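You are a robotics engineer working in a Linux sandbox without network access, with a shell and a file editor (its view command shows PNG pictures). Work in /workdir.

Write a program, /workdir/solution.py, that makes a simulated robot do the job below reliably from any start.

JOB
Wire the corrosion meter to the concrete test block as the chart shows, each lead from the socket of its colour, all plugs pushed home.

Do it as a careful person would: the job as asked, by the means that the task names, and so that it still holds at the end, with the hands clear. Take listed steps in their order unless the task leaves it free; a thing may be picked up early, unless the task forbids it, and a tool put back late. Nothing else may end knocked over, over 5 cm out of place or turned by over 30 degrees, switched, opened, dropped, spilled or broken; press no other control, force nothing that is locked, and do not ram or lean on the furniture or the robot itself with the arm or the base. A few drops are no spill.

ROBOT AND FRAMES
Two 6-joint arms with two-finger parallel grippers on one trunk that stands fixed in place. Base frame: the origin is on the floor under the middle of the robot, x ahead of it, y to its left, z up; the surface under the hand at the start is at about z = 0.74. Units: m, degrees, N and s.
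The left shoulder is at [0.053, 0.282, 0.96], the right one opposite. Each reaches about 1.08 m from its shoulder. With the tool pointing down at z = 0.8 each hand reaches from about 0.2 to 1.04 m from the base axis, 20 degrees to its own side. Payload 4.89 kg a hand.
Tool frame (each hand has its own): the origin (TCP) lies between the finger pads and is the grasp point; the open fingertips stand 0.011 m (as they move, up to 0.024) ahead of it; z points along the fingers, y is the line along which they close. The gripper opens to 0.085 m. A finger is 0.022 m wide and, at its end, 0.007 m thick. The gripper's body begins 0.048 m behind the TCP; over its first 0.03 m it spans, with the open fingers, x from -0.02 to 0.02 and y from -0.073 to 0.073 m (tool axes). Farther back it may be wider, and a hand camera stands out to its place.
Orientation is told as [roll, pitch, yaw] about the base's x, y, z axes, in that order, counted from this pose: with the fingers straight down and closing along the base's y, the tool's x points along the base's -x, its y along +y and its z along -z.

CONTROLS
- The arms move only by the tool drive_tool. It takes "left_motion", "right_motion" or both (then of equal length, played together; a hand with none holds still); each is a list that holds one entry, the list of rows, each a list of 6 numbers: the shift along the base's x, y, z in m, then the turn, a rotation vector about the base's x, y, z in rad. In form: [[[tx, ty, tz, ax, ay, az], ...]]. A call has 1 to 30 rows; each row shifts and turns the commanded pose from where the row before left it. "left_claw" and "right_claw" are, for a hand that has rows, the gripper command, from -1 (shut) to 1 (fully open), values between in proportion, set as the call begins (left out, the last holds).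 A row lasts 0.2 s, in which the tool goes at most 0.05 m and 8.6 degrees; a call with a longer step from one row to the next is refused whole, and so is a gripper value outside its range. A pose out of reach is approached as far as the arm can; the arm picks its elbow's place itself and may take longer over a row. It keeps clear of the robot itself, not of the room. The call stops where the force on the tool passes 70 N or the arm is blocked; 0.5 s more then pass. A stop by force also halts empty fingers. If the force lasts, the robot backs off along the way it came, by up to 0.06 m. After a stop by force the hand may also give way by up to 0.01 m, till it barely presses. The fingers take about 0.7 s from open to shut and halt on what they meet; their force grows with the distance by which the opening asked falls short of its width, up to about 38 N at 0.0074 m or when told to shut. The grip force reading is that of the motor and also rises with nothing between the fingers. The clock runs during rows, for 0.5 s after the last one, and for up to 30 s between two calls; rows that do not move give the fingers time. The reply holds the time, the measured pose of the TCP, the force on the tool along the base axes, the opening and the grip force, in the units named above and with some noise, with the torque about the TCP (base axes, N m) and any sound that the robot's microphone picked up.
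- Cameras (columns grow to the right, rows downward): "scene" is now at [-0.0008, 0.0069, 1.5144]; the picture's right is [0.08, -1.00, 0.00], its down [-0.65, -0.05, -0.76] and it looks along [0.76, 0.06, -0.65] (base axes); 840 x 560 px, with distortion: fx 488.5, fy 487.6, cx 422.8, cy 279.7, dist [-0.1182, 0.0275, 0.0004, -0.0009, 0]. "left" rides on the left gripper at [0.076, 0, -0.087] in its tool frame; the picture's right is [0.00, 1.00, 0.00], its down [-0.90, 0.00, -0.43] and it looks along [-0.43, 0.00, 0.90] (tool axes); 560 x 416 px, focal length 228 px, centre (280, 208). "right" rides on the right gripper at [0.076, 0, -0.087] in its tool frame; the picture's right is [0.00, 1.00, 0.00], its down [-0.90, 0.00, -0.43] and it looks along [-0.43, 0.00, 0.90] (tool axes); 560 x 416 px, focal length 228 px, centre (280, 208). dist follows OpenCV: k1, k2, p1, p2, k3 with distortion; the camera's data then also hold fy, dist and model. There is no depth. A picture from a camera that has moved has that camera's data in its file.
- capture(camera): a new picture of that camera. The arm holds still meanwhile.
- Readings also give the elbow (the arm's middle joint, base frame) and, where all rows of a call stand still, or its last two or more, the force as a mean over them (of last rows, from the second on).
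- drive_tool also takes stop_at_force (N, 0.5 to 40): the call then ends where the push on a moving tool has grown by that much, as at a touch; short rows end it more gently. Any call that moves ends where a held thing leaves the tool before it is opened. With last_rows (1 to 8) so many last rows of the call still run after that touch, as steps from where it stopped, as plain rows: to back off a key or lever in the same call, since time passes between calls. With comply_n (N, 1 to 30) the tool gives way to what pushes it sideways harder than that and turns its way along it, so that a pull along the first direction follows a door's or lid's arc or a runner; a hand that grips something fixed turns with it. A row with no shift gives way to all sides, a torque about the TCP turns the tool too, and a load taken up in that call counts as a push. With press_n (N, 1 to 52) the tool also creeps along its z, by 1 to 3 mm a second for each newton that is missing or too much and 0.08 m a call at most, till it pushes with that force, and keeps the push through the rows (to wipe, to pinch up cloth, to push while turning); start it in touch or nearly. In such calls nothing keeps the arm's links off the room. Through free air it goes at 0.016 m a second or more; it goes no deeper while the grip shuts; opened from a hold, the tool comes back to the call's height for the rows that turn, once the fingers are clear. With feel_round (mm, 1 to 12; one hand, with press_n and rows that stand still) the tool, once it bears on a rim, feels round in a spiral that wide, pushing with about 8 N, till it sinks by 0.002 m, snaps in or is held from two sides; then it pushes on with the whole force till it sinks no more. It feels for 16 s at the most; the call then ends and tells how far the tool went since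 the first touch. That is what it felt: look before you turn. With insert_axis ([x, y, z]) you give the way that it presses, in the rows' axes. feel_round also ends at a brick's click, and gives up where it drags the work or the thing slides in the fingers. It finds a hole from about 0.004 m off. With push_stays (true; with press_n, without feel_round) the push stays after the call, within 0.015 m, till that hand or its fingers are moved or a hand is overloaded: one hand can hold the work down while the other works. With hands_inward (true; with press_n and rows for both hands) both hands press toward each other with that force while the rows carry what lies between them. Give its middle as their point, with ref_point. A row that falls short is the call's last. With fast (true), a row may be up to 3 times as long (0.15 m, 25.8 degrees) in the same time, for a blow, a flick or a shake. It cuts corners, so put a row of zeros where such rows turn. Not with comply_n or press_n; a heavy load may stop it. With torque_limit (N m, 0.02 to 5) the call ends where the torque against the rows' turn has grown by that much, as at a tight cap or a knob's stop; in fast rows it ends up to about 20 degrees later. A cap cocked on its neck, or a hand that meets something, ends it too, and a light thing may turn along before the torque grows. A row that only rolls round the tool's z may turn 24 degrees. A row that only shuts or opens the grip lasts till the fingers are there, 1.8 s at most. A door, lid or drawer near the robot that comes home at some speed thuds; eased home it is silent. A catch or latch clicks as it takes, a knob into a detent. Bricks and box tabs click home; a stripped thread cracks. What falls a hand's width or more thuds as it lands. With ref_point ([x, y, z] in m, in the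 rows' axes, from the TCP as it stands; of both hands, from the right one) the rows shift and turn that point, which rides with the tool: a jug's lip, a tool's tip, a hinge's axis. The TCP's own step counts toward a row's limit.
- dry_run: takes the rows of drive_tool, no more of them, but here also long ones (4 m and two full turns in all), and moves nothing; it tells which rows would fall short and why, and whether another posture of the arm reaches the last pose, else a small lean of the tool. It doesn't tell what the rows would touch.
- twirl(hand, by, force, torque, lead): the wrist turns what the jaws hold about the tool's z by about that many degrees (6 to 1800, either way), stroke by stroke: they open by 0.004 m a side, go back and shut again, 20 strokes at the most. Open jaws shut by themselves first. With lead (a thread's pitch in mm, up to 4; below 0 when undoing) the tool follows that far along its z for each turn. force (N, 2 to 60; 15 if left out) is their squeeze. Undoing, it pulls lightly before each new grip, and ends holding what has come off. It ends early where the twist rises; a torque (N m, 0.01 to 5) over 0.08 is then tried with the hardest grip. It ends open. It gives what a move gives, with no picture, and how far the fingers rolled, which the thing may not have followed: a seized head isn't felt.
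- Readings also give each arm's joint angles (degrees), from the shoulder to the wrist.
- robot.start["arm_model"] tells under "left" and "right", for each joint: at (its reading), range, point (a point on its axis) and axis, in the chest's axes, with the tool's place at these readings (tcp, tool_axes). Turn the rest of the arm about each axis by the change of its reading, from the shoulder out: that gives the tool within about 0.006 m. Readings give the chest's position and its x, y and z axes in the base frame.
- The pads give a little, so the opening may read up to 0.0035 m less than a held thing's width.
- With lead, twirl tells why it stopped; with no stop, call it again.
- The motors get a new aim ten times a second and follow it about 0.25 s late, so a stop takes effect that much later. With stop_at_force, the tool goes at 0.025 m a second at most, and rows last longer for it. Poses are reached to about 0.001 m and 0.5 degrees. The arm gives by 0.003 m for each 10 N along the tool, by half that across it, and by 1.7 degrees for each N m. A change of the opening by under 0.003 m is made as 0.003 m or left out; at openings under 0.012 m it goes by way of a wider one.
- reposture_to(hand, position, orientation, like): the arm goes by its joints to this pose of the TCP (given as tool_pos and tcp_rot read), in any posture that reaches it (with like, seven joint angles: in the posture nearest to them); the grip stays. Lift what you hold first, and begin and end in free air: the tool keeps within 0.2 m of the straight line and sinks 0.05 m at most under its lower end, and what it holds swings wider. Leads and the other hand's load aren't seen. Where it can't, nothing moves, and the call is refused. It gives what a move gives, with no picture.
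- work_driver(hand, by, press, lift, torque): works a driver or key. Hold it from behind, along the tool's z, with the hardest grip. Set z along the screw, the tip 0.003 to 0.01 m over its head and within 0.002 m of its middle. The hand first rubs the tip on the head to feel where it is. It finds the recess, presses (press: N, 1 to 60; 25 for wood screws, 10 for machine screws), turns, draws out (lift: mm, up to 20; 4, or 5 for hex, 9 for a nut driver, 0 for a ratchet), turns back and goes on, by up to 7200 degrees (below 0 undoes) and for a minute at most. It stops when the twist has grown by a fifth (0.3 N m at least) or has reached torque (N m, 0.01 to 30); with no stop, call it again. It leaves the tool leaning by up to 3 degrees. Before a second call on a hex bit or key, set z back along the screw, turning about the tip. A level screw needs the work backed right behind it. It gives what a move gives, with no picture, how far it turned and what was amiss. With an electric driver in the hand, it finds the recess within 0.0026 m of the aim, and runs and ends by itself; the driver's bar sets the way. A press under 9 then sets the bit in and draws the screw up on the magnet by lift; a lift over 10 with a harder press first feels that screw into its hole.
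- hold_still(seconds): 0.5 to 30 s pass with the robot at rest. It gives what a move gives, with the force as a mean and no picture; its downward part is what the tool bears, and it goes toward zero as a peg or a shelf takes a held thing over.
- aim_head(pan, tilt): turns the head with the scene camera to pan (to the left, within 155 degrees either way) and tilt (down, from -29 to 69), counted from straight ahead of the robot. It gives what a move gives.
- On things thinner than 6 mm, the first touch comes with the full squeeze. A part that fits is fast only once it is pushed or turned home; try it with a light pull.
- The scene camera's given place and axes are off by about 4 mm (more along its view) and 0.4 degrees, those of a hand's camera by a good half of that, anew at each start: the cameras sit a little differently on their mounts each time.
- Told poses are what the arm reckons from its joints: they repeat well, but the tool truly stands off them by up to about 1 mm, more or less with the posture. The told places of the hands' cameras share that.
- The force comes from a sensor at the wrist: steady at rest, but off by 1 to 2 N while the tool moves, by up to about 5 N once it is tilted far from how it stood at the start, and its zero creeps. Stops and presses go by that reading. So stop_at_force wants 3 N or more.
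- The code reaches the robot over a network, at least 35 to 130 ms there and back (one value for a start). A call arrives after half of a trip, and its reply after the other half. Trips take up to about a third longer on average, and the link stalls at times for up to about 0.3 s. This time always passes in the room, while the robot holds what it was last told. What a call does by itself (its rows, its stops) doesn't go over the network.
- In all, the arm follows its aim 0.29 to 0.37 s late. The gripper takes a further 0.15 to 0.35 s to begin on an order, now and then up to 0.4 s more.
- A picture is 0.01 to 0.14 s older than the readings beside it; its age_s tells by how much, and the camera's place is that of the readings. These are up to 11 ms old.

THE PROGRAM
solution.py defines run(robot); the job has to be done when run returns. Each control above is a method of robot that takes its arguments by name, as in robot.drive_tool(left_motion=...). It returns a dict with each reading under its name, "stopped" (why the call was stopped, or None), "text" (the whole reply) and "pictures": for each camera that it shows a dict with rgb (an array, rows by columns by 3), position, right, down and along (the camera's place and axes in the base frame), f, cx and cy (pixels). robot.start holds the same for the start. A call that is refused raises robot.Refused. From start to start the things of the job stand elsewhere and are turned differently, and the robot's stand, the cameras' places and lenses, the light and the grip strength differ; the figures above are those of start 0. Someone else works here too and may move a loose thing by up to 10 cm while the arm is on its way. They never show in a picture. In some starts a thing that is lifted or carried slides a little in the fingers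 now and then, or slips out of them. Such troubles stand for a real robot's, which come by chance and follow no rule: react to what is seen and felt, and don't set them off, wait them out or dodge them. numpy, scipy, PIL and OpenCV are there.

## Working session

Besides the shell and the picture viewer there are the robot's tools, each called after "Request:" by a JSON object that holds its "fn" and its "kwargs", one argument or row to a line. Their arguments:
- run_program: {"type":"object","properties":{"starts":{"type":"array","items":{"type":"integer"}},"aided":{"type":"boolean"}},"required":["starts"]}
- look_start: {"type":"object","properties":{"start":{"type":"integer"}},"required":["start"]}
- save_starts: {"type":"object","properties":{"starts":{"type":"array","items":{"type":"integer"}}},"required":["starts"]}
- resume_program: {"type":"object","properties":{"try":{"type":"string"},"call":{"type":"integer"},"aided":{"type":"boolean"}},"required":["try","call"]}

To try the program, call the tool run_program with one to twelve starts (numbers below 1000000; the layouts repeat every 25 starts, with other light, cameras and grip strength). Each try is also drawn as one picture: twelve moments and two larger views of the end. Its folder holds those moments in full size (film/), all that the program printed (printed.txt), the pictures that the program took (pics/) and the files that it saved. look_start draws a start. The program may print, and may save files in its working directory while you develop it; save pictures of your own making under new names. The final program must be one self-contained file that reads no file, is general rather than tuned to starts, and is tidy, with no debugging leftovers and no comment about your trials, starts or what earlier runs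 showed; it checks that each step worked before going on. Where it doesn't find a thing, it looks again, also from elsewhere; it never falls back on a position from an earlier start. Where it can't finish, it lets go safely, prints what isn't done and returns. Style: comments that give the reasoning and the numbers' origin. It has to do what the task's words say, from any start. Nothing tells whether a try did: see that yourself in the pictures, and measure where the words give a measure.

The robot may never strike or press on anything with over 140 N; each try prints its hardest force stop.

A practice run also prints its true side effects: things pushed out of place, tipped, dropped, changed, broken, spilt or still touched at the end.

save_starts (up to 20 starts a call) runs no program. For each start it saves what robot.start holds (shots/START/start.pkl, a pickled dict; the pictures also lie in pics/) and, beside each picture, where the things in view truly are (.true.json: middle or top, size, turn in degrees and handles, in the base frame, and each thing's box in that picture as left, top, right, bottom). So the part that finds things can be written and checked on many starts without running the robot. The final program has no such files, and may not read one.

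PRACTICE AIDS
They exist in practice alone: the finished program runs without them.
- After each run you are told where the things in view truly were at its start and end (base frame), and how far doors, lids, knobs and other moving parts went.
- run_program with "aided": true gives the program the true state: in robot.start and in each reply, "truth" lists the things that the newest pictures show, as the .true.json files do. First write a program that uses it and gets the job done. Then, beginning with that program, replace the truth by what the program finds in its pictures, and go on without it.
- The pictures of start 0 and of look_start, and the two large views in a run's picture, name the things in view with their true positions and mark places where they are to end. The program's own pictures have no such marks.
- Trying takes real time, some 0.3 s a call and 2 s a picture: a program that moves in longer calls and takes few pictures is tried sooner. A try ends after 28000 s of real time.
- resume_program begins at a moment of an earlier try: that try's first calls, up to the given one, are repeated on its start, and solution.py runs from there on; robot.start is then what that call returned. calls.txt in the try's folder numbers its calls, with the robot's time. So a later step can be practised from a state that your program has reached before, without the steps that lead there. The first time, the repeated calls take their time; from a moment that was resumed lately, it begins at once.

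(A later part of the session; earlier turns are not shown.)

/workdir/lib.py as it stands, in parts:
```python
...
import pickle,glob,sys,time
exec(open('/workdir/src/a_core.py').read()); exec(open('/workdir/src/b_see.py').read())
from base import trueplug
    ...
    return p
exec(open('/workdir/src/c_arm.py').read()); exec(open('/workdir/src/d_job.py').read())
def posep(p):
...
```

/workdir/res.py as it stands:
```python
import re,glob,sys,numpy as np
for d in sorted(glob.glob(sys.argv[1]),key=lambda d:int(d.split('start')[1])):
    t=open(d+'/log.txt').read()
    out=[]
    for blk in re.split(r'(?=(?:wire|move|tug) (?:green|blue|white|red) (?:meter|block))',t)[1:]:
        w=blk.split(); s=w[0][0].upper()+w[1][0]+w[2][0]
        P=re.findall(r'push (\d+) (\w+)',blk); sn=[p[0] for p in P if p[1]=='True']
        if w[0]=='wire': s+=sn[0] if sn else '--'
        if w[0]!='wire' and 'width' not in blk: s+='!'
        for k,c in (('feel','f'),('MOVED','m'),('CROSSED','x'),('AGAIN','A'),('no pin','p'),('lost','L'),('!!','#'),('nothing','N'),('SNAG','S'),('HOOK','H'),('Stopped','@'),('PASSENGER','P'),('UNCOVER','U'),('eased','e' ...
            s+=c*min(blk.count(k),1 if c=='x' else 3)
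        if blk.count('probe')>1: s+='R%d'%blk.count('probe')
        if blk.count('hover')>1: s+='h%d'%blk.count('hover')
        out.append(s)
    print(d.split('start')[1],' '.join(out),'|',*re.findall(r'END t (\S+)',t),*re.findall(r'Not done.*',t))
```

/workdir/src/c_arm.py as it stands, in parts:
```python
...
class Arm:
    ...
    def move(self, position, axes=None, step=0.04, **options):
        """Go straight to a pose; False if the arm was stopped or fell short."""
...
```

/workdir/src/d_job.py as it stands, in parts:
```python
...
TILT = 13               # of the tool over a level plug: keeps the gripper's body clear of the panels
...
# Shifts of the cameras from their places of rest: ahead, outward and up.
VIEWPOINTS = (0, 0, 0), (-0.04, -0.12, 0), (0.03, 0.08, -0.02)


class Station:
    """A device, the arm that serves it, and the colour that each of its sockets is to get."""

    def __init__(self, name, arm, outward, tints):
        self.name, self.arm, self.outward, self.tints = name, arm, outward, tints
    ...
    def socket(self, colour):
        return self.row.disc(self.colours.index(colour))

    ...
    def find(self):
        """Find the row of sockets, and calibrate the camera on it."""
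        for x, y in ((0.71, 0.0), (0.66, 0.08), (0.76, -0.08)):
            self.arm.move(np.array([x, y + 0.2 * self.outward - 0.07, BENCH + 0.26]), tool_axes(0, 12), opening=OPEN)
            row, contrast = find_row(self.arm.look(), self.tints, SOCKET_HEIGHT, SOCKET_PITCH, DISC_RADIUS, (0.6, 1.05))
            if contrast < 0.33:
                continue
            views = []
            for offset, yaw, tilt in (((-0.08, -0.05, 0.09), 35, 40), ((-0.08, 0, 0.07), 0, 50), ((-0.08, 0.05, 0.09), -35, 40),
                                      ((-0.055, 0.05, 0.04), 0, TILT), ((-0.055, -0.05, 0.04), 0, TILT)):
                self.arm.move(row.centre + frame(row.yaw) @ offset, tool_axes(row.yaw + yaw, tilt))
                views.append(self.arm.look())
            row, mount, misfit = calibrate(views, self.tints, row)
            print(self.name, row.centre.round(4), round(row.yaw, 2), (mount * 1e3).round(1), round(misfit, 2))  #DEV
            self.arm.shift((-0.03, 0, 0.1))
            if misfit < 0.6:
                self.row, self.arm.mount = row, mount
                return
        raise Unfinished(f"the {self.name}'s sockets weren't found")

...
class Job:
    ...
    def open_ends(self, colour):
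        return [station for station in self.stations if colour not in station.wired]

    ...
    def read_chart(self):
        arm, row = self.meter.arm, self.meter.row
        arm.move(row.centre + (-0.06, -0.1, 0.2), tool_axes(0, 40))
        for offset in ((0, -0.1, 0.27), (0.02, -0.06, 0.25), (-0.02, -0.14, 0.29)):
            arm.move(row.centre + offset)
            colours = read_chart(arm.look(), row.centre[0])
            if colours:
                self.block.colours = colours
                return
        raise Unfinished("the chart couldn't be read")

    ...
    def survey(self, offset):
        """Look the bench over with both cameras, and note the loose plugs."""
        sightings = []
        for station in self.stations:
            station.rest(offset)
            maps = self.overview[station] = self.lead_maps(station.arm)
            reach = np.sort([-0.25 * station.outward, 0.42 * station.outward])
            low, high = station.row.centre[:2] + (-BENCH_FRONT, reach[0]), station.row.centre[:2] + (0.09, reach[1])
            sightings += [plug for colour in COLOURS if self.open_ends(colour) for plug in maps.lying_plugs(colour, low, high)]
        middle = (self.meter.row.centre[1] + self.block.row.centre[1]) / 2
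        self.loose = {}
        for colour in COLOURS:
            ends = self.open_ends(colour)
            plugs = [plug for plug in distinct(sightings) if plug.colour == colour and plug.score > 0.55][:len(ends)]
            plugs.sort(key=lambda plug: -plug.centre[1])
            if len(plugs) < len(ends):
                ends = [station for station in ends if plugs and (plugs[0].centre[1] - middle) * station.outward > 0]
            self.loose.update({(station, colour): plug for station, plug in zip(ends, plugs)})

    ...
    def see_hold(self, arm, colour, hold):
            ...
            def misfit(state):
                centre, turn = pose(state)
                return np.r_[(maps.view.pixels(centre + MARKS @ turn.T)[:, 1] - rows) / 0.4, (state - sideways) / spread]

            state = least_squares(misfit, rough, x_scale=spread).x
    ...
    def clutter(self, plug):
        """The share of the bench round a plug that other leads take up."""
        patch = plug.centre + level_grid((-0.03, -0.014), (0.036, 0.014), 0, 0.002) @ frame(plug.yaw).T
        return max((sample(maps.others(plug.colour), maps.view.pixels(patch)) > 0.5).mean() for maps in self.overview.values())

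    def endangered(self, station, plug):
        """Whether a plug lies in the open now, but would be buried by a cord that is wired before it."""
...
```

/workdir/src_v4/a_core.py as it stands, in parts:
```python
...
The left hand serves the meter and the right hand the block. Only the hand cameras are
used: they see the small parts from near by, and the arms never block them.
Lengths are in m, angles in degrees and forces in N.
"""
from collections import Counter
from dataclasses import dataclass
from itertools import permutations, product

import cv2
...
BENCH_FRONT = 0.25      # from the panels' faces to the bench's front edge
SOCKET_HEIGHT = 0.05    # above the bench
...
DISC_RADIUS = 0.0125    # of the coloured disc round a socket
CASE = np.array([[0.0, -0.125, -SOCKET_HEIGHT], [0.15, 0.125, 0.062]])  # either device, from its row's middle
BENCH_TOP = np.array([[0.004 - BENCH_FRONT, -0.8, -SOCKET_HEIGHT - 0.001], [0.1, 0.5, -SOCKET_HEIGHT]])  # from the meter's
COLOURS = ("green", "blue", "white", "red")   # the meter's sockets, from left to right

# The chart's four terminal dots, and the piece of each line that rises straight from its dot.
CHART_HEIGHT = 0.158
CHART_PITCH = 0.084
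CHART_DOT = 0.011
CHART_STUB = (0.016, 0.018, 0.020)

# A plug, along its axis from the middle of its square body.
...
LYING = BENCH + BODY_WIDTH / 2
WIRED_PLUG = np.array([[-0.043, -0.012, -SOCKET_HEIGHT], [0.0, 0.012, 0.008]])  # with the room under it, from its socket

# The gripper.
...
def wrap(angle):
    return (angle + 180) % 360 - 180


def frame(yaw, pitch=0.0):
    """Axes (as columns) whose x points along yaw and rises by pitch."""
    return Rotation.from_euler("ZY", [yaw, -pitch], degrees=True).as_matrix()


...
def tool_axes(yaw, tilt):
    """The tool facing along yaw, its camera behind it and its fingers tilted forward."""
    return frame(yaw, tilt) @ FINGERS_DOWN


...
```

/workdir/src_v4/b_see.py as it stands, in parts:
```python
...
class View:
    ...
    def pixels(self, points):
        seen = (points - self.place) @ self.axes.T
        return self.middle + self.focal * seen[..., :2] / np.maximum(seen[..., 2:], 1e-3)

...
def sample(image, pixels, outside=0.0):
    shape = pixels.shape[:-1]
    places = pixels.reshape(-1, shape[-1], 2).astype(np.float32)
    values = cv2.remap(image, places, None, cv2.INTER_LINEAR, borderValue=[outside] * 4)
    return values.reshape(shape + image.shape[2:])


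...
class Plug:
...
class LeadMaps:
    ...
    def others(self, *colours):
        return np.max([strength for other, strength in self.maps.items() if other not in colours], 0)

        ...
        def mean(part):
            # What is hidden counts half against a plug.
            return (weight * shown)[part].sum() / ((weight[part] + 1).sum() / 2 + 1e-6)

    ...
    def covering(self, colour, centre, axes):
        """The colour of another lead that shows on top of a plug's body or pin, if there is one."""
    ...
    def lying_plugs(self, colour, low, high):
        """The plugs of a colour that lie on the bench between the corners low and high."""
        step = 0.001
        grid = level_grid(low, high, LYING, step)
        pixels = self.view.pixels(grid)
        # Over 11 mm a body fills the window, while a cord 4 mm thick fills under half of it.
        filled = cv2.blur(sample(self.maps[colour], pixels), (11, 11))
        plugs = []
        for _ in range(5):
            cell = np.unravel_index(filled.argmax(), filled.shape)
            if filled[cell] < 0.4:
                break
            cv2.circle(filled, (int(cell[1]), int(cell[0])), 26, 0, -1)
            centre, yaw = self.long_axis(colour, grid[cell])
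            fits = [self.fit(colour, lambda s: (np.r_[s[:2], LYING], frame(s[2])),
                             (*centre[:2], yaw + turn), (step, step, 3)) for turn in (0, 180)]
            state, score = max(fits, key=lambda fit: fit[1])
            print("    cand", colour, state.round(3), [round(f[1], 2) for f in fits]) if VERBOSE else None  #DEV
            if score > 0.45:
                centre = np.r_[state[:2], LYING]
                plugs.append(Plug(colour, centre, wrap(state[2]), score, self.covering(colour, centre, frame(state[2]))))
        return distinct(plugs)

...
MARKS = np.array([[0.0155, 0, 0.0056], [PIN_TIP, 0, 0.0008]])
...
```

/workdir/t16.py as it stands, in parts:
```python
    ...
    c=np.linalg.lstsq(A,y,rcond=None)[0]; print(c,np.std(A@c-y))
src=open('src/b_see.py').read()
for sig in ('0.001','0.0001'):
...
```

```bash
cd /workdir && python3 - <<'EOF'
def sub(path, old, new):
    t=open(path).read()
    assert t.count(old)==1,(path,t.count(old),old)
    open(path,'w').write(t.replace(old,new))
A='src/a_core.py'; B='src/b_see.py'; C='src/c_arm.py'; D='src/d_job.py'
sub(A,'''CASE = np.array([[0.0, -0.125, -SOCKET_HEIGHT], [0.15, 0.125, 0.062]])  # either device, from its row's middle
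BENCH_TOP = np.array([[0.004 - BENCH_FRONT, -0.8, -SOCKET_HEIGHT - 0.001], [0.1, 0.5, -SOCKET_HEIGHT]])  # from the meter's
COLOURS = ("green", "blue", "white", "red")   # the meter's sockets, from left to right
''','''COLOURS = ("green", "blue", "white", "red")   # the meter's sockets, from left to right

# Boxes, by their lowest and highest corner: either device from the middle of its sockets, the bench
# top from the middle of the meter's, and a wired plug with the room under it from its own socket.
CASE = np.array([[0.0, -0.125, -SOCKET_HEIGHT], [0.15, 0.125, 0.062]])
BENCH_TOP = np.array([[0.004 - BENCH_FRONT, -0.8, -SOCKET_HEIGHT - 0.001], [0.1, 0.5, -SOCKET_HEIGHT]])
WIRED_PLUG = np.array([[-0.043, -0.012, -SOCKET_HEIGHT], [0.0, 0.012, 0.008]])
''')
sub(A,'''WIRED_PLUG = np.array([[-0.043, -0.012, -SOCKET_HEIGHT], [0.0, 0.012, 0.008]])  # with the room under it, from its socket
''','')
sub(A,'''used: they see the small parts from near by, and the arms never block them.
''','''used: they see the small parts from near by, and the arms never block them.

Each hand finds its row of sockets, and the left one reads the chart. Then the plugs go in
one at a time, from the inner sockets outward, with a fresh look at the bench before each.
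A plug that lies awkwardly is first laid elsewhere. At the end all eight are looked over.

''')
sub(B,'''                centre = np.r_[state[:2], LYING]
                plugs.append(Plug(colour, centre, wrap(state[2]), score, self.covering(colour, centre, frame(state[2]))))
''','''                centre, yaw = np.r_[state[:2], LYING], wrap(state[2])
                plugs.append(Plug(colour, centre, yaw, score, self.covering(colour, centre, frame(yaw))))
''')
sub(D,'''VIEWPOINTS = (0, 0, 0), (-0.04, -0.12, 0), (0.03, 0.08, -0.02)
''','''VIEWPOINTS = (0, 0, 0), (-0.04, -0.12, 0), (0.03, 0.08, -0.02)

# Poses of the tool before a row of sockets: shift, yaw and tilt. The first three cross their lines of
# sight, which gives the range; the last two are like those in which the plugs go in.
CALIBRATION_POSES = (((-0.08, -0.05, 0.09), 35, 40), ((-0.08, 0, 0.07), 0, 50), ((-0.08, 0.05, 0.09), -35, 40),
                     ((-0.055, 0.05, 0.04), 0, TILT), ((-0.055, -0.05, 0.04), 0, TILT))
''')
sub(D,'''            for offset, yaw, tilt in (((-0.08, -0.05, 0.09), 35, 40), ((-0.08, 0, 0.07), 0, 50), ((-0.08, 0.05, 0.09), -35, 40),
                                      ((-0.055, 0.05, 0.04), 0, TILT), ((-0.055, -0.05, 0.04), 0, TILT)):
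''','''            for offset, yaw, tilt in CALIBRATION_POSES:
''')
sub(D,'''        """Find the row of sockets, and calibrate the camera on it."""
''','''        """Find the row of sockets, and calibrate the camera on it."""
        # From 0.26 over the bench the camera takes in this arm's side of it, and the hand clears the chart.
''')
sub(D,'''            if contrast < 0.33:
''','''            if contrast < 0.33:   # a true disc is at least 40 % off its panel's tone
''')
sub(D,'''            if misfit < 0.6:
''','''            if misfit < 0.6:   # px; only the true row fits all five views that well
''')
sub(D,'''            sightings += [plug for colour in COLOURS if self.open_ends(colour) for plug in maps.lying_plugs(colour, low, high)]
''','''            for colour in filter(self.open_ends, COLOURS):
                sightings += maps.lying_plugs(colour, low, high)
        # Of a lead's two plugs the left one goes to the meter; one seen alone goes to the nearer device.
''')
sub(D,'''                return np.r_[(maps.view.pixels(centre + MARKS @ turn.T)[:, 1] - rows) / 0.4, (state - sideways) / spread]
''','''                drawn = maps.view.pixels(centre + MARKS @ turn.T)[:, 1]
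                return np.r_[(drawn - rows) / 0.4, (state - sideways) / spread]
''')
sub(D,'''        return max((sample(maps.others(plug.colour), maps.view.pixels(patch)) > 0.5).mean() for maps in self.overview.values())
''','''        return max((sample(maps.others(plug.colour), maps.view.pixels(patch)) > 0.5).mean()
                   for maps in self.overview.values())
''')
sub(D,'''        arm.move(row.centre + (-0.06, -0.1, 0.2), tool_axes(0, 40))
''','''        # The chart stands behind the gap between the devices. The hand tilts up first, well before it.
        arm.move(row.centre + (-0.06, -0.1, 0.2), tool_axes(0, 40))
''')
EOF
./build.sh final; awk 'length>120{print FILENAME": "FNR": "length": "$0}' solution.py; grep -h -E "^(\[[0-9]+\])*(meter|block|chart) " runs/018*/log.txt | sed -E 's/^(\[[0-9]+\])*//' | awk '{print $1, $2, $NF}' | sort | tr '\n' ';' | cut -c1-1200; ./build.sh
```

```text
1251 solution.py
block [ 0.08;block [ 0.08;block [ 0.08;block [ 0.09;block [ 0.09;block [ 0.09;block [ 0.1;block [ 0.1;block [ 0.11;block [ 0.12;block [ 0.13;block [ 0.14;chart 0.64 np.float64(1.36)];chart 0.68 np.float64(1.95)];chart 0.75 np.float64(1.77)];chart 0.78 np.float64(1.53)];chart 0.79 np.float64(1.82)];chart 0.8 np.float64(1.89)];chart 0.8 np.float64(1.94)];chart 0.81 np.float64(1.8)];chart 0.81 np.float64(1.87)];chart 0.83 np.float64(1.86)];chart 0.83 np.float64(2.11)];chart 0.84 np.float64(1.63)];meter [ 0.1;meter [0.8195 0.12;meter [0.8197 0.12;meter [0.8197 0.14;meter [0.8199 0.09;meter [0.82 0.09;meter [0.8201 0.08;meter [0.8201 0.14;meter [0.8203 0.1;meter [0.8203 0.16;meter [0.8695 0.11;meter [0.8697 0.09;
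1315 solution.py
```

Request:
{"fn": "run_program", "kwargs": {
  "starts": [11005,11010,11012,11013,11015,11016,11017,11018,11019,11020,11022,11023],
  "aided": true
}}

```text
start 11005: the program ran to its end; ended at 732 s after 320 calls; force stops 0; side effects: none; picture: runs/019_start11005/film.png
truly, at the start (base frame, m): meter lead middle [0.732, -0.156, 0.744]; banana plug middle [0.667, 0.118, 0.746], turned -73.0 degrees; banana plug middle [0.784, -0.439, 0.746], turned -78.0 degrees; meter lead middle [0.737, 0.003, 0.743]; banana plug middle [0.715, 0.294, 0.746], turned 59.0 degrees; banana plug middle [0.738, -0.288, 0.746], turned -70.0 degrees; meter lead middle [0.631, -0.014, 0.742]; banana plug middle [0.629, 0.278, 0.746], turned 67.0 degrees; banana plug middle [0.634, -0.308, 0.746], turned 94.0 degrees; meter lead middle [0.703, -0.103, 0.743]; banana plug middle [0.701, 0.189, 0.746], turned 45.0 degrees; banana plug middle [0.706, -0.395, 0.746], turned 162.0 degrees; spool spacer middle [0.67, 0.491, 0.747], turned 90.0 degrees; guard rod middle [0.876, 0.471, 0.818], turned 90.0 degrees; spool spacer middle [0.735, 0.522, 0.747], turned 90.0 degrees; spool spacer middle [0.67, 0.553, 0.747], turned 90.0 degrees
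truly, at the end (base frame, m): meter lead middle [0.705, -0.056, 0.757]; banana plug middle [0.808, 0.16, 0.79], turned 14.0 degrees; banana plug middle [0.808, -0.26, 0.79], turned 169.0 degrees; meter lead middle [0.701, -0.101, 0.758]; banana plug middle [0.808, 0.11, 0.79], turned 67.0 degrees; banana plug middle [0.808, -0.31, 0.79], turned -123.0 degrees; meter lead middle [0.661, -0.048, 0.759]; banana plug middle [0.808, 0.06, 0.79], turned 52.0 degrees; banana plug middle [0.808, -0.16, 0.79], turned 150.0 degrees; meter lead middle [0.662, -0.108, 0.759]; banana plug middle [0.808, 0.01, 0.79], turned 84.0 degrees; banana plug middle [0.808, -0.21, 0.79], turned 119.0 degrees; spool spacer middle [0.67, 0.491, 0.747], turned 90.0 degrees; guard rod middle [0.876, 0.471, 0.818], turned 90.0 degrees
END t 731.9 [4, 4]

start 11010: the program ran to its end; ended at 830 s after 356 calls; force stops 0; side effects: none; picture: runs/019_start11010/film.png
truly, at the start (base frame, m): meter lead middle [0.721, -0.231, 0.746]; banana plug middle [0.794, 0.052, 0.746], turned -102.0 degrees; banana plug middle [0.654, -0.518, 0.746], turned -17.0 degrees; meter lead middle [0.708, -0.082, 0.745]; banana plug middle [0.656, 0.206, 0.746], turned 14.0 degrees; banana plug middle [0.756, -0.368, 0.746], turned -159.0 degrees; meter lead middle [0.611, -0.22, 0.742]; banana plug middle [0.604, 0.073, 0.746], turned 67.0 degrees; banana plug middle [0.619, -0.513, 0.746], turned 95.0 degrees; meter lead middle [0.749, -0.076, 0.743]; banana plug middle [0.758, 0.216, 0.746], turned 38.0 degrees; banana plug middle [0.723, -0.367, 0.747], turned -93.0 degrees
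truly, at the end (base frame, m): meter lead middle [0.737, -0.137, 0.758]; banana plug middle [0.808, 0.06, 0.79], turned -102.0 degrees; banana plug middle [0.808, -0.36, 0.79], turned 90.0 degrees; meter lead middle [0.737, -0.201, 0.758]; banana plug middle [0.808, 0.01, 0.79], turned 82.0 degrees; banana plug middle [0.808, -0.41, 0.79], turned -90.0 degrees; meter lead middle [0.662, -0.151, 0.759]; banana plug middle [0.808, -0.04, 0.79], turned 66.0 degrees; banana plug middle [0.808, -0.26, 0.79], turned 106.0 degrees; meter lead middle [0.737, -0.136, 0.757]; banana plug middle [0.808, -0.09, 0.79], turned 92.0 degrees; banana plug middle [0.808, -0.31, 0.79], turned 159.0 degrees; spool spacer middle [0.67, 0.391, 0.747], turned 90.0 degrees; guard rod middle [0.876, 0.371, 0.818], turned 90.0 degrees
END t 829.9 [4, 4]

start 11012: the program ran to its end; ended at 752 s after 306 calls; force stops 0; side effects: none; picture: runs/019_start11012/film.png
truly, at the start (base frame, m): meter lead middle [0.695, 0.101, 0.744]; banana plug middle [0.713, 0.39, 0.746], turned -9.0 degrees; banana plug middle [0.673, -0.187, 0.749], turned -178.0 degrees; meter lead middle [0.75, 0.077, 0.742]; banana plug middle [0.757, 0.37, 0.746], turned 78.0 degrees; banana plug middle [0.704, -0.21, 0.746], turned 34.0 degrees; meter lead middle [0.686, -0.03, 0.743]; banana plug middle [0.684, 0.257, 0.747], turned -90.0 degrees; banana plug middle [0.684, -0.32, 0.746], turned -38.0 degrees; meter lead middle [0.77, -0.1, 0.742]; banana plug middle [0.776, 0.193, 0.746], turned 67.0 degrees; spool spacer middle [0.67, 0.541, 0.747], turned 90.0 degrees; guard rod middle [0.876, 0.521, 0.818], turned 90.0 degrees
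truly, at the end (base frame, m): meter lead middle [0.704, -0.001, 0.758]; banana plug middle [0.808, 0.21, 0.79], turned 93.0 degrees; banana plug middle [0.808, -0.21, 0.79], turned -93.0 degrees; meter lead middle [0.704, -0.051, 0.757]; banana plug middle [0.808, 0.16, 0.79], turned 23.0 degrees; banana plug middle [0.808, -0.26, 0.79], turned -36.0 degrees; meter lead middle [0.663, -0.005, 0.759]; banana plug middle [0.808, 0.11, 0.79], turned 61.0 degrees; banana plug middle [0.808, -0.11, 0.79], turned 117.0 degrees; meter lead middle [0.663, -0.063, 0.759]; banana plug middle [0.808, 0.06, 0.79], turned 1.0 degrees; banana plug middle [0.808, -0.16, 0.79], turned -92.0 degrees; spool spacer middle [0.67, 0.541, 0.747], turned 90.0 degrees; guard rod middle [0.876, 0.521, 0.818], turned 90.0 degrees
END t 752.2 [4, 4]

start 11013: the program ran to its end; ended at 652 s after 272 calls; force stops 0; side effects: none; picture: runs/019_start11013/film.png
truly, at the start (base frame, m): meter lead middle [0.688, 0.127, 0.742]; banana plug middle [0.716, 0.419, 0.746], turned 81.0 degrees; banana plug middle [0.66, -0.164, 0.746], turned 63.0 degrees; meter lead middle [0.782, 0.003, 0.742]; banana plug middle [0.763, 0.296, 0.746], turned 64.0 degrees; banana plug middle [0.8, -0.289, 0.746], turned 89.0 degrees; meter lead middle [0.703, -0.068, 0.743]; banana plug middle [0.651, 0.22, 0.746], turned 152.0 degrees; banana plug middle [0.735, -0.359, 0.746], turned 53.0 degrees; meter lead middle [0.705, -0.028, 0.742]; banana plug middle [0.72, 0.264, 0.746], turned 37.0 degrees; banana plug middle [0.69, -0.319, 0.746], turned 147.0 degrees; spool spacer middle [0.67, 0.591, 0.747], turned 90.0 degrees; guard rod middle [0.876, 0.571, 0.818], turned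 90.0 degrees; spool spacer middle [0.735, 0.622, 0.747], turned 90.0 degrees; spool spacer middle [0.67, 0.653, 0.747], turned 90.0 degrees
truly, at the end (base frame, m): meter lead middle [0.702, 0.049, 0.758]; banana plug middle [0.808, 0.26, 0.79], turned 81.0 degrees; banana plug middle [0.808, -0.16, 0.79], turned 178.0 degrees; meter lead middle [0.708, -0.011, 0.757]; banana plug middle [0.808, 0.21, 0.79], turned 44.0 degrees; banana plug middle [0.808, -0.21, 0.79], turned 158.0 degrees; meter lead middle [0.668, 0.022, 0.76]; banana plug middle [0.808, 0.16, 0.79], turned 40.0 degrees; banana plug middle [0.808, -0.06, 0.79], turned -134.0 degrees; meter lead middle [0.665, -0.001, 0.76]; banana plug middle [0.808, 0.11, 0.79], turned 78.0 degrees; banana plug middle [0.808, -0.11, 0.79], turned -110.0 degrees; guard rod middle [0.876, 0.571, 0.818], turned 90.0 degrees
END t 652.0 [4, 4]

start 11015: the program ran to its end; ended at 633 s after 278 calls; force stops 0; side effects: none; picture: runs/019_start11015/film.png
truly, at the start (base frame, m): meter lead middle [0.667, 0.027, 0.742]; banana plug middle [0.66, 0.319, 0.746], turned 90.0 degrees; banana plug middle [0.636, -0.264, 0.746], turned 55.0 degrees; meter lead middle [0.753, 0.007, 0.742]; banana plug middle [0.763, 0.3, 0.746], turned 59.0 degrees; banana plug middle [0.743, -0.286, 0.746], turned 83.0 degrees; meter lead middle [0.631, -0.065, 0.742]; banana plug middle [0.655, 0.225, 0.746], turned 39.0 degrees; banana plug middle [0.608, -0.356, 0.746], turned 70.0 degrees; meter lead middle [0.7, -0.123, 0.742]; banana plug middle [0.714, 0.169, 0.746], turned 63.0 degrees; banana plug middle [0.686, -0.416, 0.746], turned 121.0 degrees; spool spacer middle [0.67, 0.491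, 0.747], turned 90.0 degrees; spool spacer middle [0.735, 0.522, 0.747], turned 90.0 degrees
truly, at the end (base frame, m): meter lead middle [0.704, -0.054, 0.759]; banana plug middle [0.808, 0.16, 0.79], turned 69.0 degrees; banana plug middle [0.808, -0.26, 0.79], turned -147.0 degrees; meter lead middle [0.702, -0.095, 0.759]; banana plug middle [0.808, 0.11, 0.79], turned 3.0 degrees; banana plug middle [0.808, -0.31, 0.79], turned 37.0 degrees; meter lead middle [0.662, -0.054, 0.759]; banana plug middle [0.808, 0.06, 0.79], turned -21.0 degrees; banana plug middle [0.808, -0.16, 0.79], turned 122.0 degrees; meter lead middle [0.662, -0.099, 0.759]; banana plug middle [0.808, 0.01, 0.79], turned 79.0 degrees; banana plug middle [0.808, -0.21, 0.79], turned 94.0 degrees
END t 632.7 [4, 4]

start 11016: the program ran to its end; ended at 678 s after 283 calls; force stops 0; side effects: none; picture: runs/019_start11016/film.png
truly, at the start (base frame, m): meter lead middle [0.684, 0.126, 0.743]; banana plug middle [0.663, 0.416, 0.746], turned 177.0 degrees; banana plug middle [0.705, -0.165, 0.746], turned 2.0 degrees; meter lead middle [0.854, 0.15, 0.742]; banana plug middle [0.848, 0.443, 0.746], turned 62.0 degrees; banana plug middle [0.86, -0.143, 0.746], turned 86.0 degrees; meter lead middle [0.673, 0.024, 0.742]; banana plug middle [0.702, 0.315, 0.746], turned 46.0 degrees; banana plug middle [0.665, -0.27, 0.746], turned 91.0 degrees; meter lead middle [0.765, 0.024, 0.742]; banana plug middle [0.776, 0.317, 0.746], turned 64.0 degrees; banana plug middle [0.756, -0.269, 0.746], turned 124.0 degrees
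truly, at the end (base frame, m): meter lead middle [0.749, 0.048, 0.767]; banana plug middle [0.858, 0.26, 0.79], turned 95.0 degrees; banana plug middle [0.858, -0.16, 0.79], turned -107.0 degrees; meter lead middle [0.753, -0.001, 0.758]; banana plug middle [0.858, 0.21, 0.79], turned 73.0 degrees; banana plug middle [0.858, -0.21, 0.79], turned -94.0 degrees; meter lead middle [0.712, 0.043, 0.759]; banana plug middle [0.858, 0.16, 0.79], turned 71.0 degrees; banana plug middle [0.858, -0.06, 0.79], turned -118.0 degrees; meter lead middle [0.717, 0.002, 0.758]; banana plug middle [0.858, 0.11, 0.79], turned 62.0 degrees; banana plug middle [0.858, -0.11, 0.79], turned -174.0 degrees; spool spacer middle [0.72, 0.591, 0.747], turned 90.0 degrees; guard rod middle [0.926, 0.572, 0.818], turned 90.0 degrees
END t 677.9 [4, 4]

start 11017: the program ran to its end; ended at 706 s after 295 calls; force stops 0; side effects: none; picture: runs/019_start11017/film.png
truly, at the start (base frame, m): meter lead middle [0.669, -0.141, 0.742]; banana plug middle [0.657, 0.152, 0.746], turned 70.0 degrees; banana plug middle [0.678, -0.434, 0.746], turned 75.0 degrees; meter lead middle [0.741, 0.016, 0.742]; banana plug middle [0.708, 0.303, 0.746], turned 14.0 degrees; banana plug middle [0.778, -0.272, 0.746], turned 21.0 degrees; meter lead middle [0.677, -0.155, 0.743]; banana plug middle [0.616, 0.127, 0.746], turned 150.0 degrees; banana plug middle [0.715, -0.441, 0.746], turned 27.0 degrees; meter lead middle [0.748, -0.07, 0.744]; banana plug middle [0.768, 0.222, 0.746], turned 145.0 degrees; banana plug middle [0.724, -0.361, 0.746], turned 147.0 degrees
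truly, at the end (base frame, m): meter lead middle [0.704, -0.06, 0.761]; banana plug middle [0.808, 0.16, 0.79], turned 101.0 degrees; banana plug middle [0.808, -0.26, 0.79], turned 135.0 degrees; meter lead middle [0.721, -0.104, 0.756]; banana plug middle [0.808, 0.11, 0.79], turned 83.0 degrees; banana plug middle [0.808, -0.31, 0.79], turned -28.0 degrees; meter lead middle [0.699, -0.101, 0.758]; banana plug middle [0.808, 0.06, 0.79], turned 73.0 degrees; banana plug middle [0.808, -0.16, 0.79], turned 133.0 degrees; meter lead middle [0.663, -0.086, 0.759]; banana plug middle [0.808, 0.01, 0.79], turned 57.0 degrees; banana plug middle [0.808, -0.21, 0.79], turned 122.0 degrees; spool spacer middle [0.67, 0.491, 0.747], turned 90.0 degrees; guard rod middle [0.876, 0.471, 0.818], turned 90.0 degrees
END t 706.1 [4, 4]

start 11018: the program ran to its end; ended at 703 s after 305 calls; force stops 0; side effects: none; picture: runs/019_start11018/film.png
truly, at the start (base frame, m): meter lead middle [0.66, 0.011, 0.743]; banana plug middle [0.646, 0.301, 0.746], turned -128.0 degrees; banana plug middle [0.675, -0.277, 0.746], turned -177.0 degrees; meter lead middle [0.76, 0.06, 0.742]; banana plug middle [0.8, 0.342, 0.746], turned -7.0 degrees; banana plug middle [0.701, -0.214, 0.746], turned 17.0 degrees; meter lead middle [0.668, -0.127, 0.746]; banana plug middle [0.646, 0.16, 0.747], turned -90.0 degrees; banana plug middle [0.666, -0.412, 0.746], turned -49.0 degrees; meter lead middle [0.769, -0.061, 0.743]; banana plug middle [0.803, 0.221, 0.746], turned 140.0 degrees; banana plug middle [0.726, -0.343, 0.746], turned -130.0 degrees
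truly, at the end (base frame, m): meter lead middle [0.699, -0.052, 0.759]; banana plug middle [0.808, 0.16, 0.79], turned -176.0 degrees; banana plug middle [0.808, -0.26, 0.79], turned 156.0 degrees; meter lead middle [0.762, -0.107, 0.757]; banana plug middle [0.808, 0.11, 0.79], turned -49.0 degrees; banana plug middle [0.808, -0.31, 0.79], turned 81.0 degrees; meter lead middle [0.694, -0.1, 0.761]; banana plug middle [0.808, 0.06, 0.79], turned -48.0 degrees; banana plug middle [0.808, -0.16, 0.79], turned 115.0 degrees; meter lead middle [0.739, -0.078, 0.761]; banana plug middle [0.808, 0.01, 0.79], turned 73.0 degrees; banana plug middle [0.808, -0.21, 0.79], turned 99.0 degrees; spool spacer middle [0.67, 0.491, 0.747], turned 90.0 degrees; guard rod middle [0.876, 0.471, 0.818], turned 90.0 degrees
END t 703.1 [4, 4]

start 11019: the program ran to its end; ended at 682 s after 288 calls; force stops 0; side effects: none; picture: runs/019_start11019/film.png
truly, at the start (base frame, m): meter lead middle [0.757, -0.092, 0.742]; banana plug middle [0.708, 0.197, 0.746], turned 107.0 degrees; banana plug middle [0.805, -0.381, 0.746], turned 98.0 degrees; meter lead middle [0.713, -0.076, 0.744]; banana plug middle [0.666, 0.21, 0.746], turned -21.0 degrees; banana plug middle [0.764, -0.361, 0.747], turned -75.0 degrees; meter lead middle [0.627, -0.209, 0.742]; banana plug middle [0.614, 0.084, 0.746], turned 69.0 degrees; banana plug middle [0.639, -0.502, 0.746], turned 96.0 degrees; meter lead middle [0.741, -0.259, 0.742]; banana plug middle [0.717, 0.028, 0.746], turned -66.0 degrees; banana plug middle [0.764, -0.549, 0.746], turned -180.0 degrees; spool spacer middle [0.67, 0.391, 0.747], turned 90.0 degrees
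truly, at the end (base frame, m): meter lead middle [0.708, -0.139, 0.756]; banana plug middle [0.808, 0.06, 0.79], turned 61.0 degrees; banana plug middle [0.808, -0.36, 0.79], turned -105.0 degrees; meter lead middle [0.704, -0.193, 0.757]; banana plug middle [0.808, 0.01, 0.79], turned 50.0 degrees; banana plug middle [0.808, -0.41, 0.79], turned -110.0 degrees; meter lead middle [0.662, -0.16, 0.759]; banana plug middle [0.808, -0.04, 0.79], turned 60.0 degrees; banana plug middle [0.808, -0.26, 0.79], turned -147.0 degrees; meter lead middle [0.7, -0.238, 0.764]; banana plug middle [0.808, -0.09, 0.79], turned 77.0 degrees; banana plug middle [0.808, -0.31, 0.79], turned 72.0 degrees; spool spacer middle [0.67, 0.391, 0.747], turned 90.0 degrees; guard rod middle [0.876, 0.371, 0.818], turned 90.0 degrees
END t 681.5 [4, 4]

start 11020: the program ran to its end; ended at 685 s after 284 calls; force stops 0; side effects: none; picture: runs/019_start11020/film.png
truly, at the start (base frame, m): meter lead middle [0.787, 0.028, 0.742]; banana plug middle [0.799, 0.321, 0.746], turned 82.0 degrees; banana plug middle [0.775, -0.264, 0.746], turned 69.0 degrees; meter lead middle [0.642, 0.052, 0.743]; banana plug middle [0.641, 0.345, 0.746], turned 69.0 degrees; banana plug middle [0.676, -0.237, 0.747], turned -71.0 degrees; meter lead middle [0.665, -0.065, 0.742]; banana plug middle [0.683, 0.228, 0.746], turned 50.0 degrees; banana plug middle [0.636, -0.355, 0.746], turned 109.0 degrees; meter lead middle [0.735, 0.015, 0.742]; banana plug middle [0.758, 0.307, 0.746], turned 61.0 degrees; banana plug middle [0.711, -0.277, 0.746], turned 122.0 degrees; spool spacer middle [0.67, 0.491, 0.747], turned 90.0 degrees; guard rod middle [0.876, 0.472, 0.818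], turned 90.0 degrees
truly, at the end (base frame, m): meter lead middle [0.732, -0.047, 0.754]; banana plug middle [0.808, 0.16, 0.79], turned 54.0 degrees; banana plug middle [0.808, -0.26, 0.79], turned 99.0 degrees; meter lead middle [0.699, -0.097, 0.766]; banana plug middle [0.808, 0.11, 0.79], turned 60.0 degrees; banana plug middle [0.808, -0.31, 0.79], turned 120.0 degrees; meter lead middle [0.68, -0.049, 0.76]; banana plug middle [0.808, 0.06, 0.79], turned 60.0 degrees; banana plug middle [0.808, -0.16, 0.79], turned -156.0 degrees; meter lead middle [0.671, -0.066, 0.759]; banana plug middle [0.808, 0.01, 0.79], turned 76.0 degrees; banana plug middle [0.808, -0.21, 0.79], turned 172.0 degrees; guard rod middle [0.876, 0.472, 0.818], turned 90.0 degrees
END t 684.8 [4, 4]

start 11022: the program ran to its end; ended at 1141 s after 462 calls; force stops 0; side effects: none; picture: runs/019_start11022/film.png
truly, at the start (base frame, m): meter lead middle [0.725, -0.174, 0.742]; banana plug middle [0.677, 0.115, 0.746], turned 89.0 degrees; banana plug middle [0.772, -0.463, 0.746], turned 79.0 degrees; meter lead middle [0.735, 0.04, 0.743]; banana plug middle [0.696, 0.325, 0.746], turned -8.0 degrees; banana plug middle [0.796, -0.231, 0.747], turned -55.0 degrees; meter lead middle [0.648, -0.1, 0.742]; banana plug middle [0.619, 0.192, 0.746], turned 72.0 degrees; banana plug middle [0.677, -0.391, 0.746], turned 100.0 degrees; meter lead middle [0.768, -0.065, 0.743]; banana plug middle [0.773, 0.225, 0.746], turned 101.0 degrees; banana plug middle [0.768, -0.357, 0.746], turned 166.0 degrees; spool spacer middle [0.67, 0.491, 0.747], turned 90.0 degrees; guard rod middle [0.876, 0.471, 0.818], turned 90.0 degrees
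truly, at the end (base frame, m): meter lead middle [0.698, -0.052, 0.762]; banana plug middle [0.808, 0.16, 0.79], turned -63.0 degrees; banana plug middle [0.808, -0.26, 0.79], turned -90.0 degrees; meter lead middle [0.725, -0.116, 0.762]; banana plug middle [0.808, 0.11, 0.79], turned 60.0 degrees; banana plug middle [0.808, -0.31, 0.79], turned -158.0 degrees; meter lead middle [0.677, -0.045, 0.757]; banana plug middle [0.808, 0.06, 0.79], turned 77.0 degrees; banana plug middle [0.808, -0.16, 0.79], turned 112.0 degrees; meter lead middle [0.689, -0.048, 0.765]; banana plug middle [0.808, 0.01, 0.79], turned -63.0 degrees; banana plug middle [0.808, -0.21, 0.79], turned 131.0 degrees; spool spacer middle [0.67, 0.491, 0.747], turned 90.0 degrees; guard rod middle [0.876, 0.471, 0.818], turned 90.0 degrees
END t 1141.0 [4, 4]

start 11023: the program ran to its end; ended at 711 s after 300 calls; force stops 0; side effects: none; picture: runs/019_start11023/film.png
truly, at the start (base frame, m): meter lead middle [0.724, -0.173, 0.743]; banana plug middle [0.677, 0.115, 0.746], turned 16.0 degrees; banana plug middle [0.766, -0.462, 0.746], turned 166.0 degrees; meter lead middle [0.733, 0.046, 0.743]; banana plug middle [0.709, 0.333, 0.746], turned -8.0 degrees; banana plug middle [0.762, -0.242, 0.746], turned -126.0 degrees; meter lead middle [0.64, -0.138, 0.742]; banana plug middle [0.637, 0.155, 0.746], turned 67.0 degrees; banana plug middle [0.643, -0.431, 0.746], turned 94.0 degrees; meter lead middle [0.753, -0.032, 0.743]; banana plug middle [0.768, 0.259, 0.746], turned 85.0 degrees; banana plug middle [0.73, -0.323, 0.746], turned 130.0 degrees; spool spacer middle [0.67, 0.491, 0.747], turned 90.0 degrees; spool spacer middle [0.735, 0.522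, 0.747], turned 90.0 degrees; spool spacer middle [0.67, 0.553, 0.747], turned 90.0 degrees; guard rod middle [0.876, 0.53, 0.818], turned 90.0 degrees
truly, at the end (base frame, m): meter lead middle [0.71, -0.062, 0.757]; banana plug middle [0.808, 0.16, 0.79], turned 91.0 degrees; banana plug middle [0.808, -0.26, 0.79], turned -152.0 degrees; meter lead middle [0.713, -0.1, 0.756]; banana plug middle [0.808, 0.11, 0.79], turned 85.0 degrees; banana plug middle [0.808, -0.31, 0.79], turned 106.0 degrees; meter lead middle [0.662, -0.056, 0.761]; banana plug middle [0.808, 0.06, 0.79], turned 29.0 degrees; banana plug middle [0.808, -0.16, 0.79], turned 119.0 degrees; meter lead middle [0.693, -0.036, 0.76]; banana plug middle [0.808, 0.01, 0.79], turned 73.0 degrees; banana plug middle [0.808, -0.21, 0.79], turned -103.0 degrees; guard rod middle [0.876, 0.471, 0.818], turned 90.0 degrees
END t 711.1 [4, 4]
```

```bash
cd /workdir && python3 res.py 'runs/019*'; grep -v "gap \|push \|eased" runs/019_start11022/log.txt | cut -c1-150
```

```text
11005 Mgm Mbb Wwb20e Wrm-- Wrb20e Mgb Wgb20e Wbb28fe Mbm Wrm20 Wwm20e Mbm Wbm20e Wgm20e | 731.9
11010 Mgm Mbb! Mbb! Tbb Mbb Mgm Mbb Wwb20 Wrm34f Wwm20 Wrb20 Wgb34fee Wbm20 Mgm Wgm20f Mbb Wbb34fe | 829.9
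11012 Mgb Mbb Wwb28f Mrm Wrm20 Wwm20fe Mrb Wrb20f Wgb20fe Mbm Wbm20 Wgm20f Wbb20f | 752.2
11013 Mgb Wwb20e Wrm28fe Wwm20 Wrb20 Wgb20 Mbm Wbm20fe Wgm20 Mbb Wbb20 | 652.0
11015 Mgb Mbb Wwb20 Wrm34fe Wwm20 Wrb28f Wgb34fe Mbm Wbm20 Wgm20m Wbb20 | 632.7
11016 Mgb Mbb Wwb20 Wrm20 Wwm20Pe Wrb20 Wgb20 Mbm Wbm20 Wgm20 Mbb Wbb20 | 677.9
11017 Mgm Mbb Wwb20 Mrm Wrm20 Wwm20 Wrb34fe Wgb20 Wbm40fee Wgm20 Mbb Wbb40fee | 706.1
11018 Mgbx Mbb Wwb34fee Mrm Wrm20fe Wwm20 Wrb20 Wgb20 Mbm Wbm20 Wgm20f Mbb Wbb20 | 703.1
11019 Mgb Mbb Wwb20 Wrm20 Wwm20 Wrb28f Mgb Wgb20 Wbm20 Wgm20 Mbb Wbb34fe | 681.5
11020 Mbb Mgb Wwb20 Wrm20 Wwm20 Wrb20 Mgb Wgb28f Wbm20 Mgm Wgm20 Wbb20 | 684.8
11022 Mgm Mbb Mbm Wwb20 Mrm Wrm20 Wwm20 Mrb! Wbm28f Wgm20 Mrb! Trb! Mrb! Mgb! Mrb! Mgb! Trb! Mrb! Tgb Mgb Wgb-- Wbb20 Mrb Wrb--x Wgb28fe MrbS Trb! Wrb20x | 1141.0
11023 Mgm Mbb Wwb20 Mrm Wrm20f Wwm20e Wrb20 Mgb Wgb20 Wbm28f Wgm28f Mbb Wbb20 | 711.1
[0][1][2][3][4][5]block [ 0.8203 -0.2344  0.79  ] 0.38 [-0.7 -3.  -2.6 -0.  -5.3  1.7] 0.14
[6][7][8][9][10][11]meter [0.8198 0.0849 0.79  ] 0.0 [ 1.3  1.  -1.8  3.7 -1.8 -0.8] 0.09
[12]chart 0.8 Row(centre=array([1.05982988, 0.048     , 0.898     ]), yaw=0, pitch=0.084) [np.float64(2.19), np.float64(1.7)]
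[13][14]move green meter [0.679 0.111] 99 s0.98  out -0.049 of 8
[15]   hover [0.678  0.1113] 99 s0.92 
   short -0.0006 width 0.0128
   to [0.678 0.207 0.77 ]
[16][17]move blue block [ 0.795 -0.227] -53 s0.99  out -0.083 of 8
[18]   hover [ 0.7951 -0.2267] -55 s0.98 
   short 0.0005 width 0.032
   to [ 0.724 -0.448  0.768]
[19][20]move blue meter [0.73  0.134] 95 s1.00  out 0.024 of 8
[21]   hover [0.7301 0.1344] 96 s0.89 
   short -0.0004 width 0.0131
   to [0.728 0.177 0.77 ]
[22][23]wire white block [ 0.678 -0.387] -84 s0.99  out 0.226 of 8
[24]   hover [ 0.6775 -0.3867] -84 s0.98 
   short -0.0004 width 0.0128
[25]   hold [ 2.5 -0.2 -2.   1.8] [ 0.3 -0.2  0.1 -1.7] s0.61 
[26]   probe True [ 6.4 -0.1  0.3] [-3.5 -3.4 -0.1]
[28][29]move red meter [0.773 0.217] 81 s0.99  out 0.207 of 7
[30]   hover [0.7722 0.218 ] 82 s1.00 
   short 0.0012 width 0.032
   to [0.703 0.261 0.768]
[31][32]wire red meter [0.721 0.257] 82 s0.95  out 0.247 of 7
[33]   hover [0.7205 0.2583] 83 s0.92 
   short 0.0002 width 0.0128
[34]   hold [ 0.  -0.1 -0.  -1. ] [-0.2 -0.1 -0.1  0.3] s0.89 
[35]   probe True [ 6.8  0.2 -0.2] [-5.1  0.6  1.8]
[37][38]wire white meter [0.62  0.185] 106 s0.95  out 0.125 of 6
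[39]   hover [0.6199 0.1855] 105 s0.97 
   short 0.0001 width 0.0128
[40]   hold [ 2.1 -0.1 -2.   2.1] [-0.  -0.1 -0.  -0.7] s0.48 
[41]   probe True [ 7.2 -0.1 -0.2] [-4.   0.1  1.1]
[43][44]move red block [ 0.768 -0.309] -85 s0.98  out 0.099 of 5
[45]   hover [ 0.769  -0.3091] -85 s0.99 
   short 0.0031
[46][47]wire blue meter [0.731 0.184] 86 s0.99  out 0.074 of 5
[48]   hover [0.7308 0.1847] 86 s0.92 
   short 0.0001 width 0.0128
[49]   hold [ 0.4 -0.  -0.2 -0.6] [-0.2 -0.  -0.   0.8] s0.90 
[50]   probe False [6.5 0.1 0.1] [-1.1  0.3  0.2]
   feel False [13.6 -0.1  0.9] [-1.5  0.1  0.7] [0.4, -12.0, -0.1]
[52][53]wire green meter [0.679 0.214] 82 s0.98  out 0.055 of 4
[54]   hover [0.6794 0.2152] 82 s0.90 
   short 0.0003 width 0.0128
[55]   hold [ 1.   0.  -0.5  0.9] [-0.2  0.  -0.   0.8] s0.91 
[56]   probe True [ 6.7 -0.1 -0. ] [-6.   1.2 -1.5]
[58][59]move red block [ 0.769 -0.313] -93 s0.99  out 0.104 of 3
[60]   hover [ 0.7695 -0.3131] -92 s0.99 
   short 0.0120
[61][62]tug red block [ 0.769 -0.314] -92 s0.99  out 0.104 of 3
[63][64]move red block [ 0.769 -0.313] -93 s0.99  out 0.104 of 3
[65]   hover [ 0.7693 -0.3132] -93 s0.99 
   short 0.0125
[66][67]move green block [ 0.754 -0.344] -80 s0.99  out 0.084 of 3
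[68]   hover [ 0.7536 -0.3443] -78 s0.94 
   short 0.0116
[69][70]move red block [ 0.769 -0.314] -93 s0.99  out 0.104 of 3
[71]   hover [ 0.769  -0.3133] -93 s0.98 
   short 0.0114
[72][73]move green block [ 0.755 -0.344] -79 s0.99  out 0.084 of 3
[74]   hover [ 0.7553 -0.3434] -77 s0.95 
   short 0.0119
[75][76]tug red block [ 0.769 -0.313] -93 s0.99  out 0.103 of 3
[77][78]move red block [ 0.769 -0.313] -93 s0.99  out 0.103 of 3
[79]   hover [ 0.7688 -0.3129] -93 s0.96 
   short 0.0109
[80][81]tug green block [ 0.757 -0.343] -79 s0.99  out 0.084 of 3
   spot [ 0.72  -0.215  0.742] 102 end [ 0.757 -0.343  0.746] of 186
[82]   short 0.0032
   spot [ 0.713 -0.174  0.742] 102 end [ 0.757 -0.343  0.746] of 145
[83]   short 0.0005 width 0.0019
[84][85]move green block [ 0.722 -0.197] -69 s0.97  out -0.063 of 3
[86]   hover [ 0.7221 -0.1986] -70 s0.97 
   short -0.0006 width 0.0128
   to [ 0.709 -0.307  0.77 ]
[87][88]wire green block [ 0.707 -0.318] -75 s0.95  out 0.057 of 3
[89]   hover [ 0.7079 -0.3199] -73 s0.73 
   short -0.0001 width 0.0179
[90][91]wire blue block [ 0.743 -0.39 ] -69 s1.00  out 0.080 of 3
[92]   hover [ 0.7422 -0.3901] -70 s0.99 
   short 0.0002 width 0.0128
[93]   hold [ 1.1  0.2 -0.6 -0.3] [ 0.3  0.2  0.1 -1.5] s0.80 
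[94]   probe True [ 6.5  0.5 -0.1] [-3.7 -0.5  0.2]
[96][97]move red block [ 0.769 -0.313] -92 s0.92  out 0.103 of 2
[98]   hover [ 0.7697 -0.3132] -92 s1.00 
   short 0.0006 width 0.032
   to [ 0.703 -0.277  0.768]
[99][100]wire red block [ 0.721 -0.278] -99 s0.91  out 0.068 of 2
[101]   hover [ 0.7206 -0.2781] -99 s0.94 CROSSED blue
   short 0.0008 width 0.0131
[102][103]wire green block [ 0.699 -0.309] -77 s0.97  out 0.049 of 2
[104]   hover [ 0.6988 -0.3083] -77 s0.95 
   short 0.0024 width 0.0128
[105]   hold [ 1.5  0.2 -0.5 -1.6] [ 0.2  0.2  0.  -0.8] s0.82 
[106]   probe False [5.8 0.4 0.1] [-0.8 -0.8 -0.3]
   feel False [12.8 -0.1  0.1] [-6.6 11.3 -0.5] [-0.5, -12.6, 1.4]
[108][109]move red block [ 0.725 -0.282] -95 s0.92  out 0.072 of 1
[110]   hover [ 0.7257 -0.282 ] -94 s0.96 
   short 0.0006 width 0.032
   to [ 0.663 -0.285  0.768]
   SNAG [ 4.3 -2.9  0.7]
[111][112]tug red block [ 0.688 -0.285] -81 s0.99  out 0.075 of 1
   spot [0.683 0.084 0.742] 177 end [ 0.688 -0.285  0.746] of 5
[113][114][115]wire red block [ 0.688 -0.286] -81 s0.99  out 0.075 of 1
[116]   hover [ 0.6885 -0.2854] -81 s0.89 CROSSED blue
   short -0.0007 width 0.0131
[117]   hold [ 1.4 -0.1  0.7 -2.6] [ 1.2 -0.1  0.4 -1.2] s0.85 
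[118]   probe True [ 6.7  0.3 -0.4] [-3.9 -1.4 -2.5]
All eight plugs are home.
END t 1141.0 calls 462 [['blue', 'green', 'red', 'white'], ['blue', 'green', 'red', 'white']]
```

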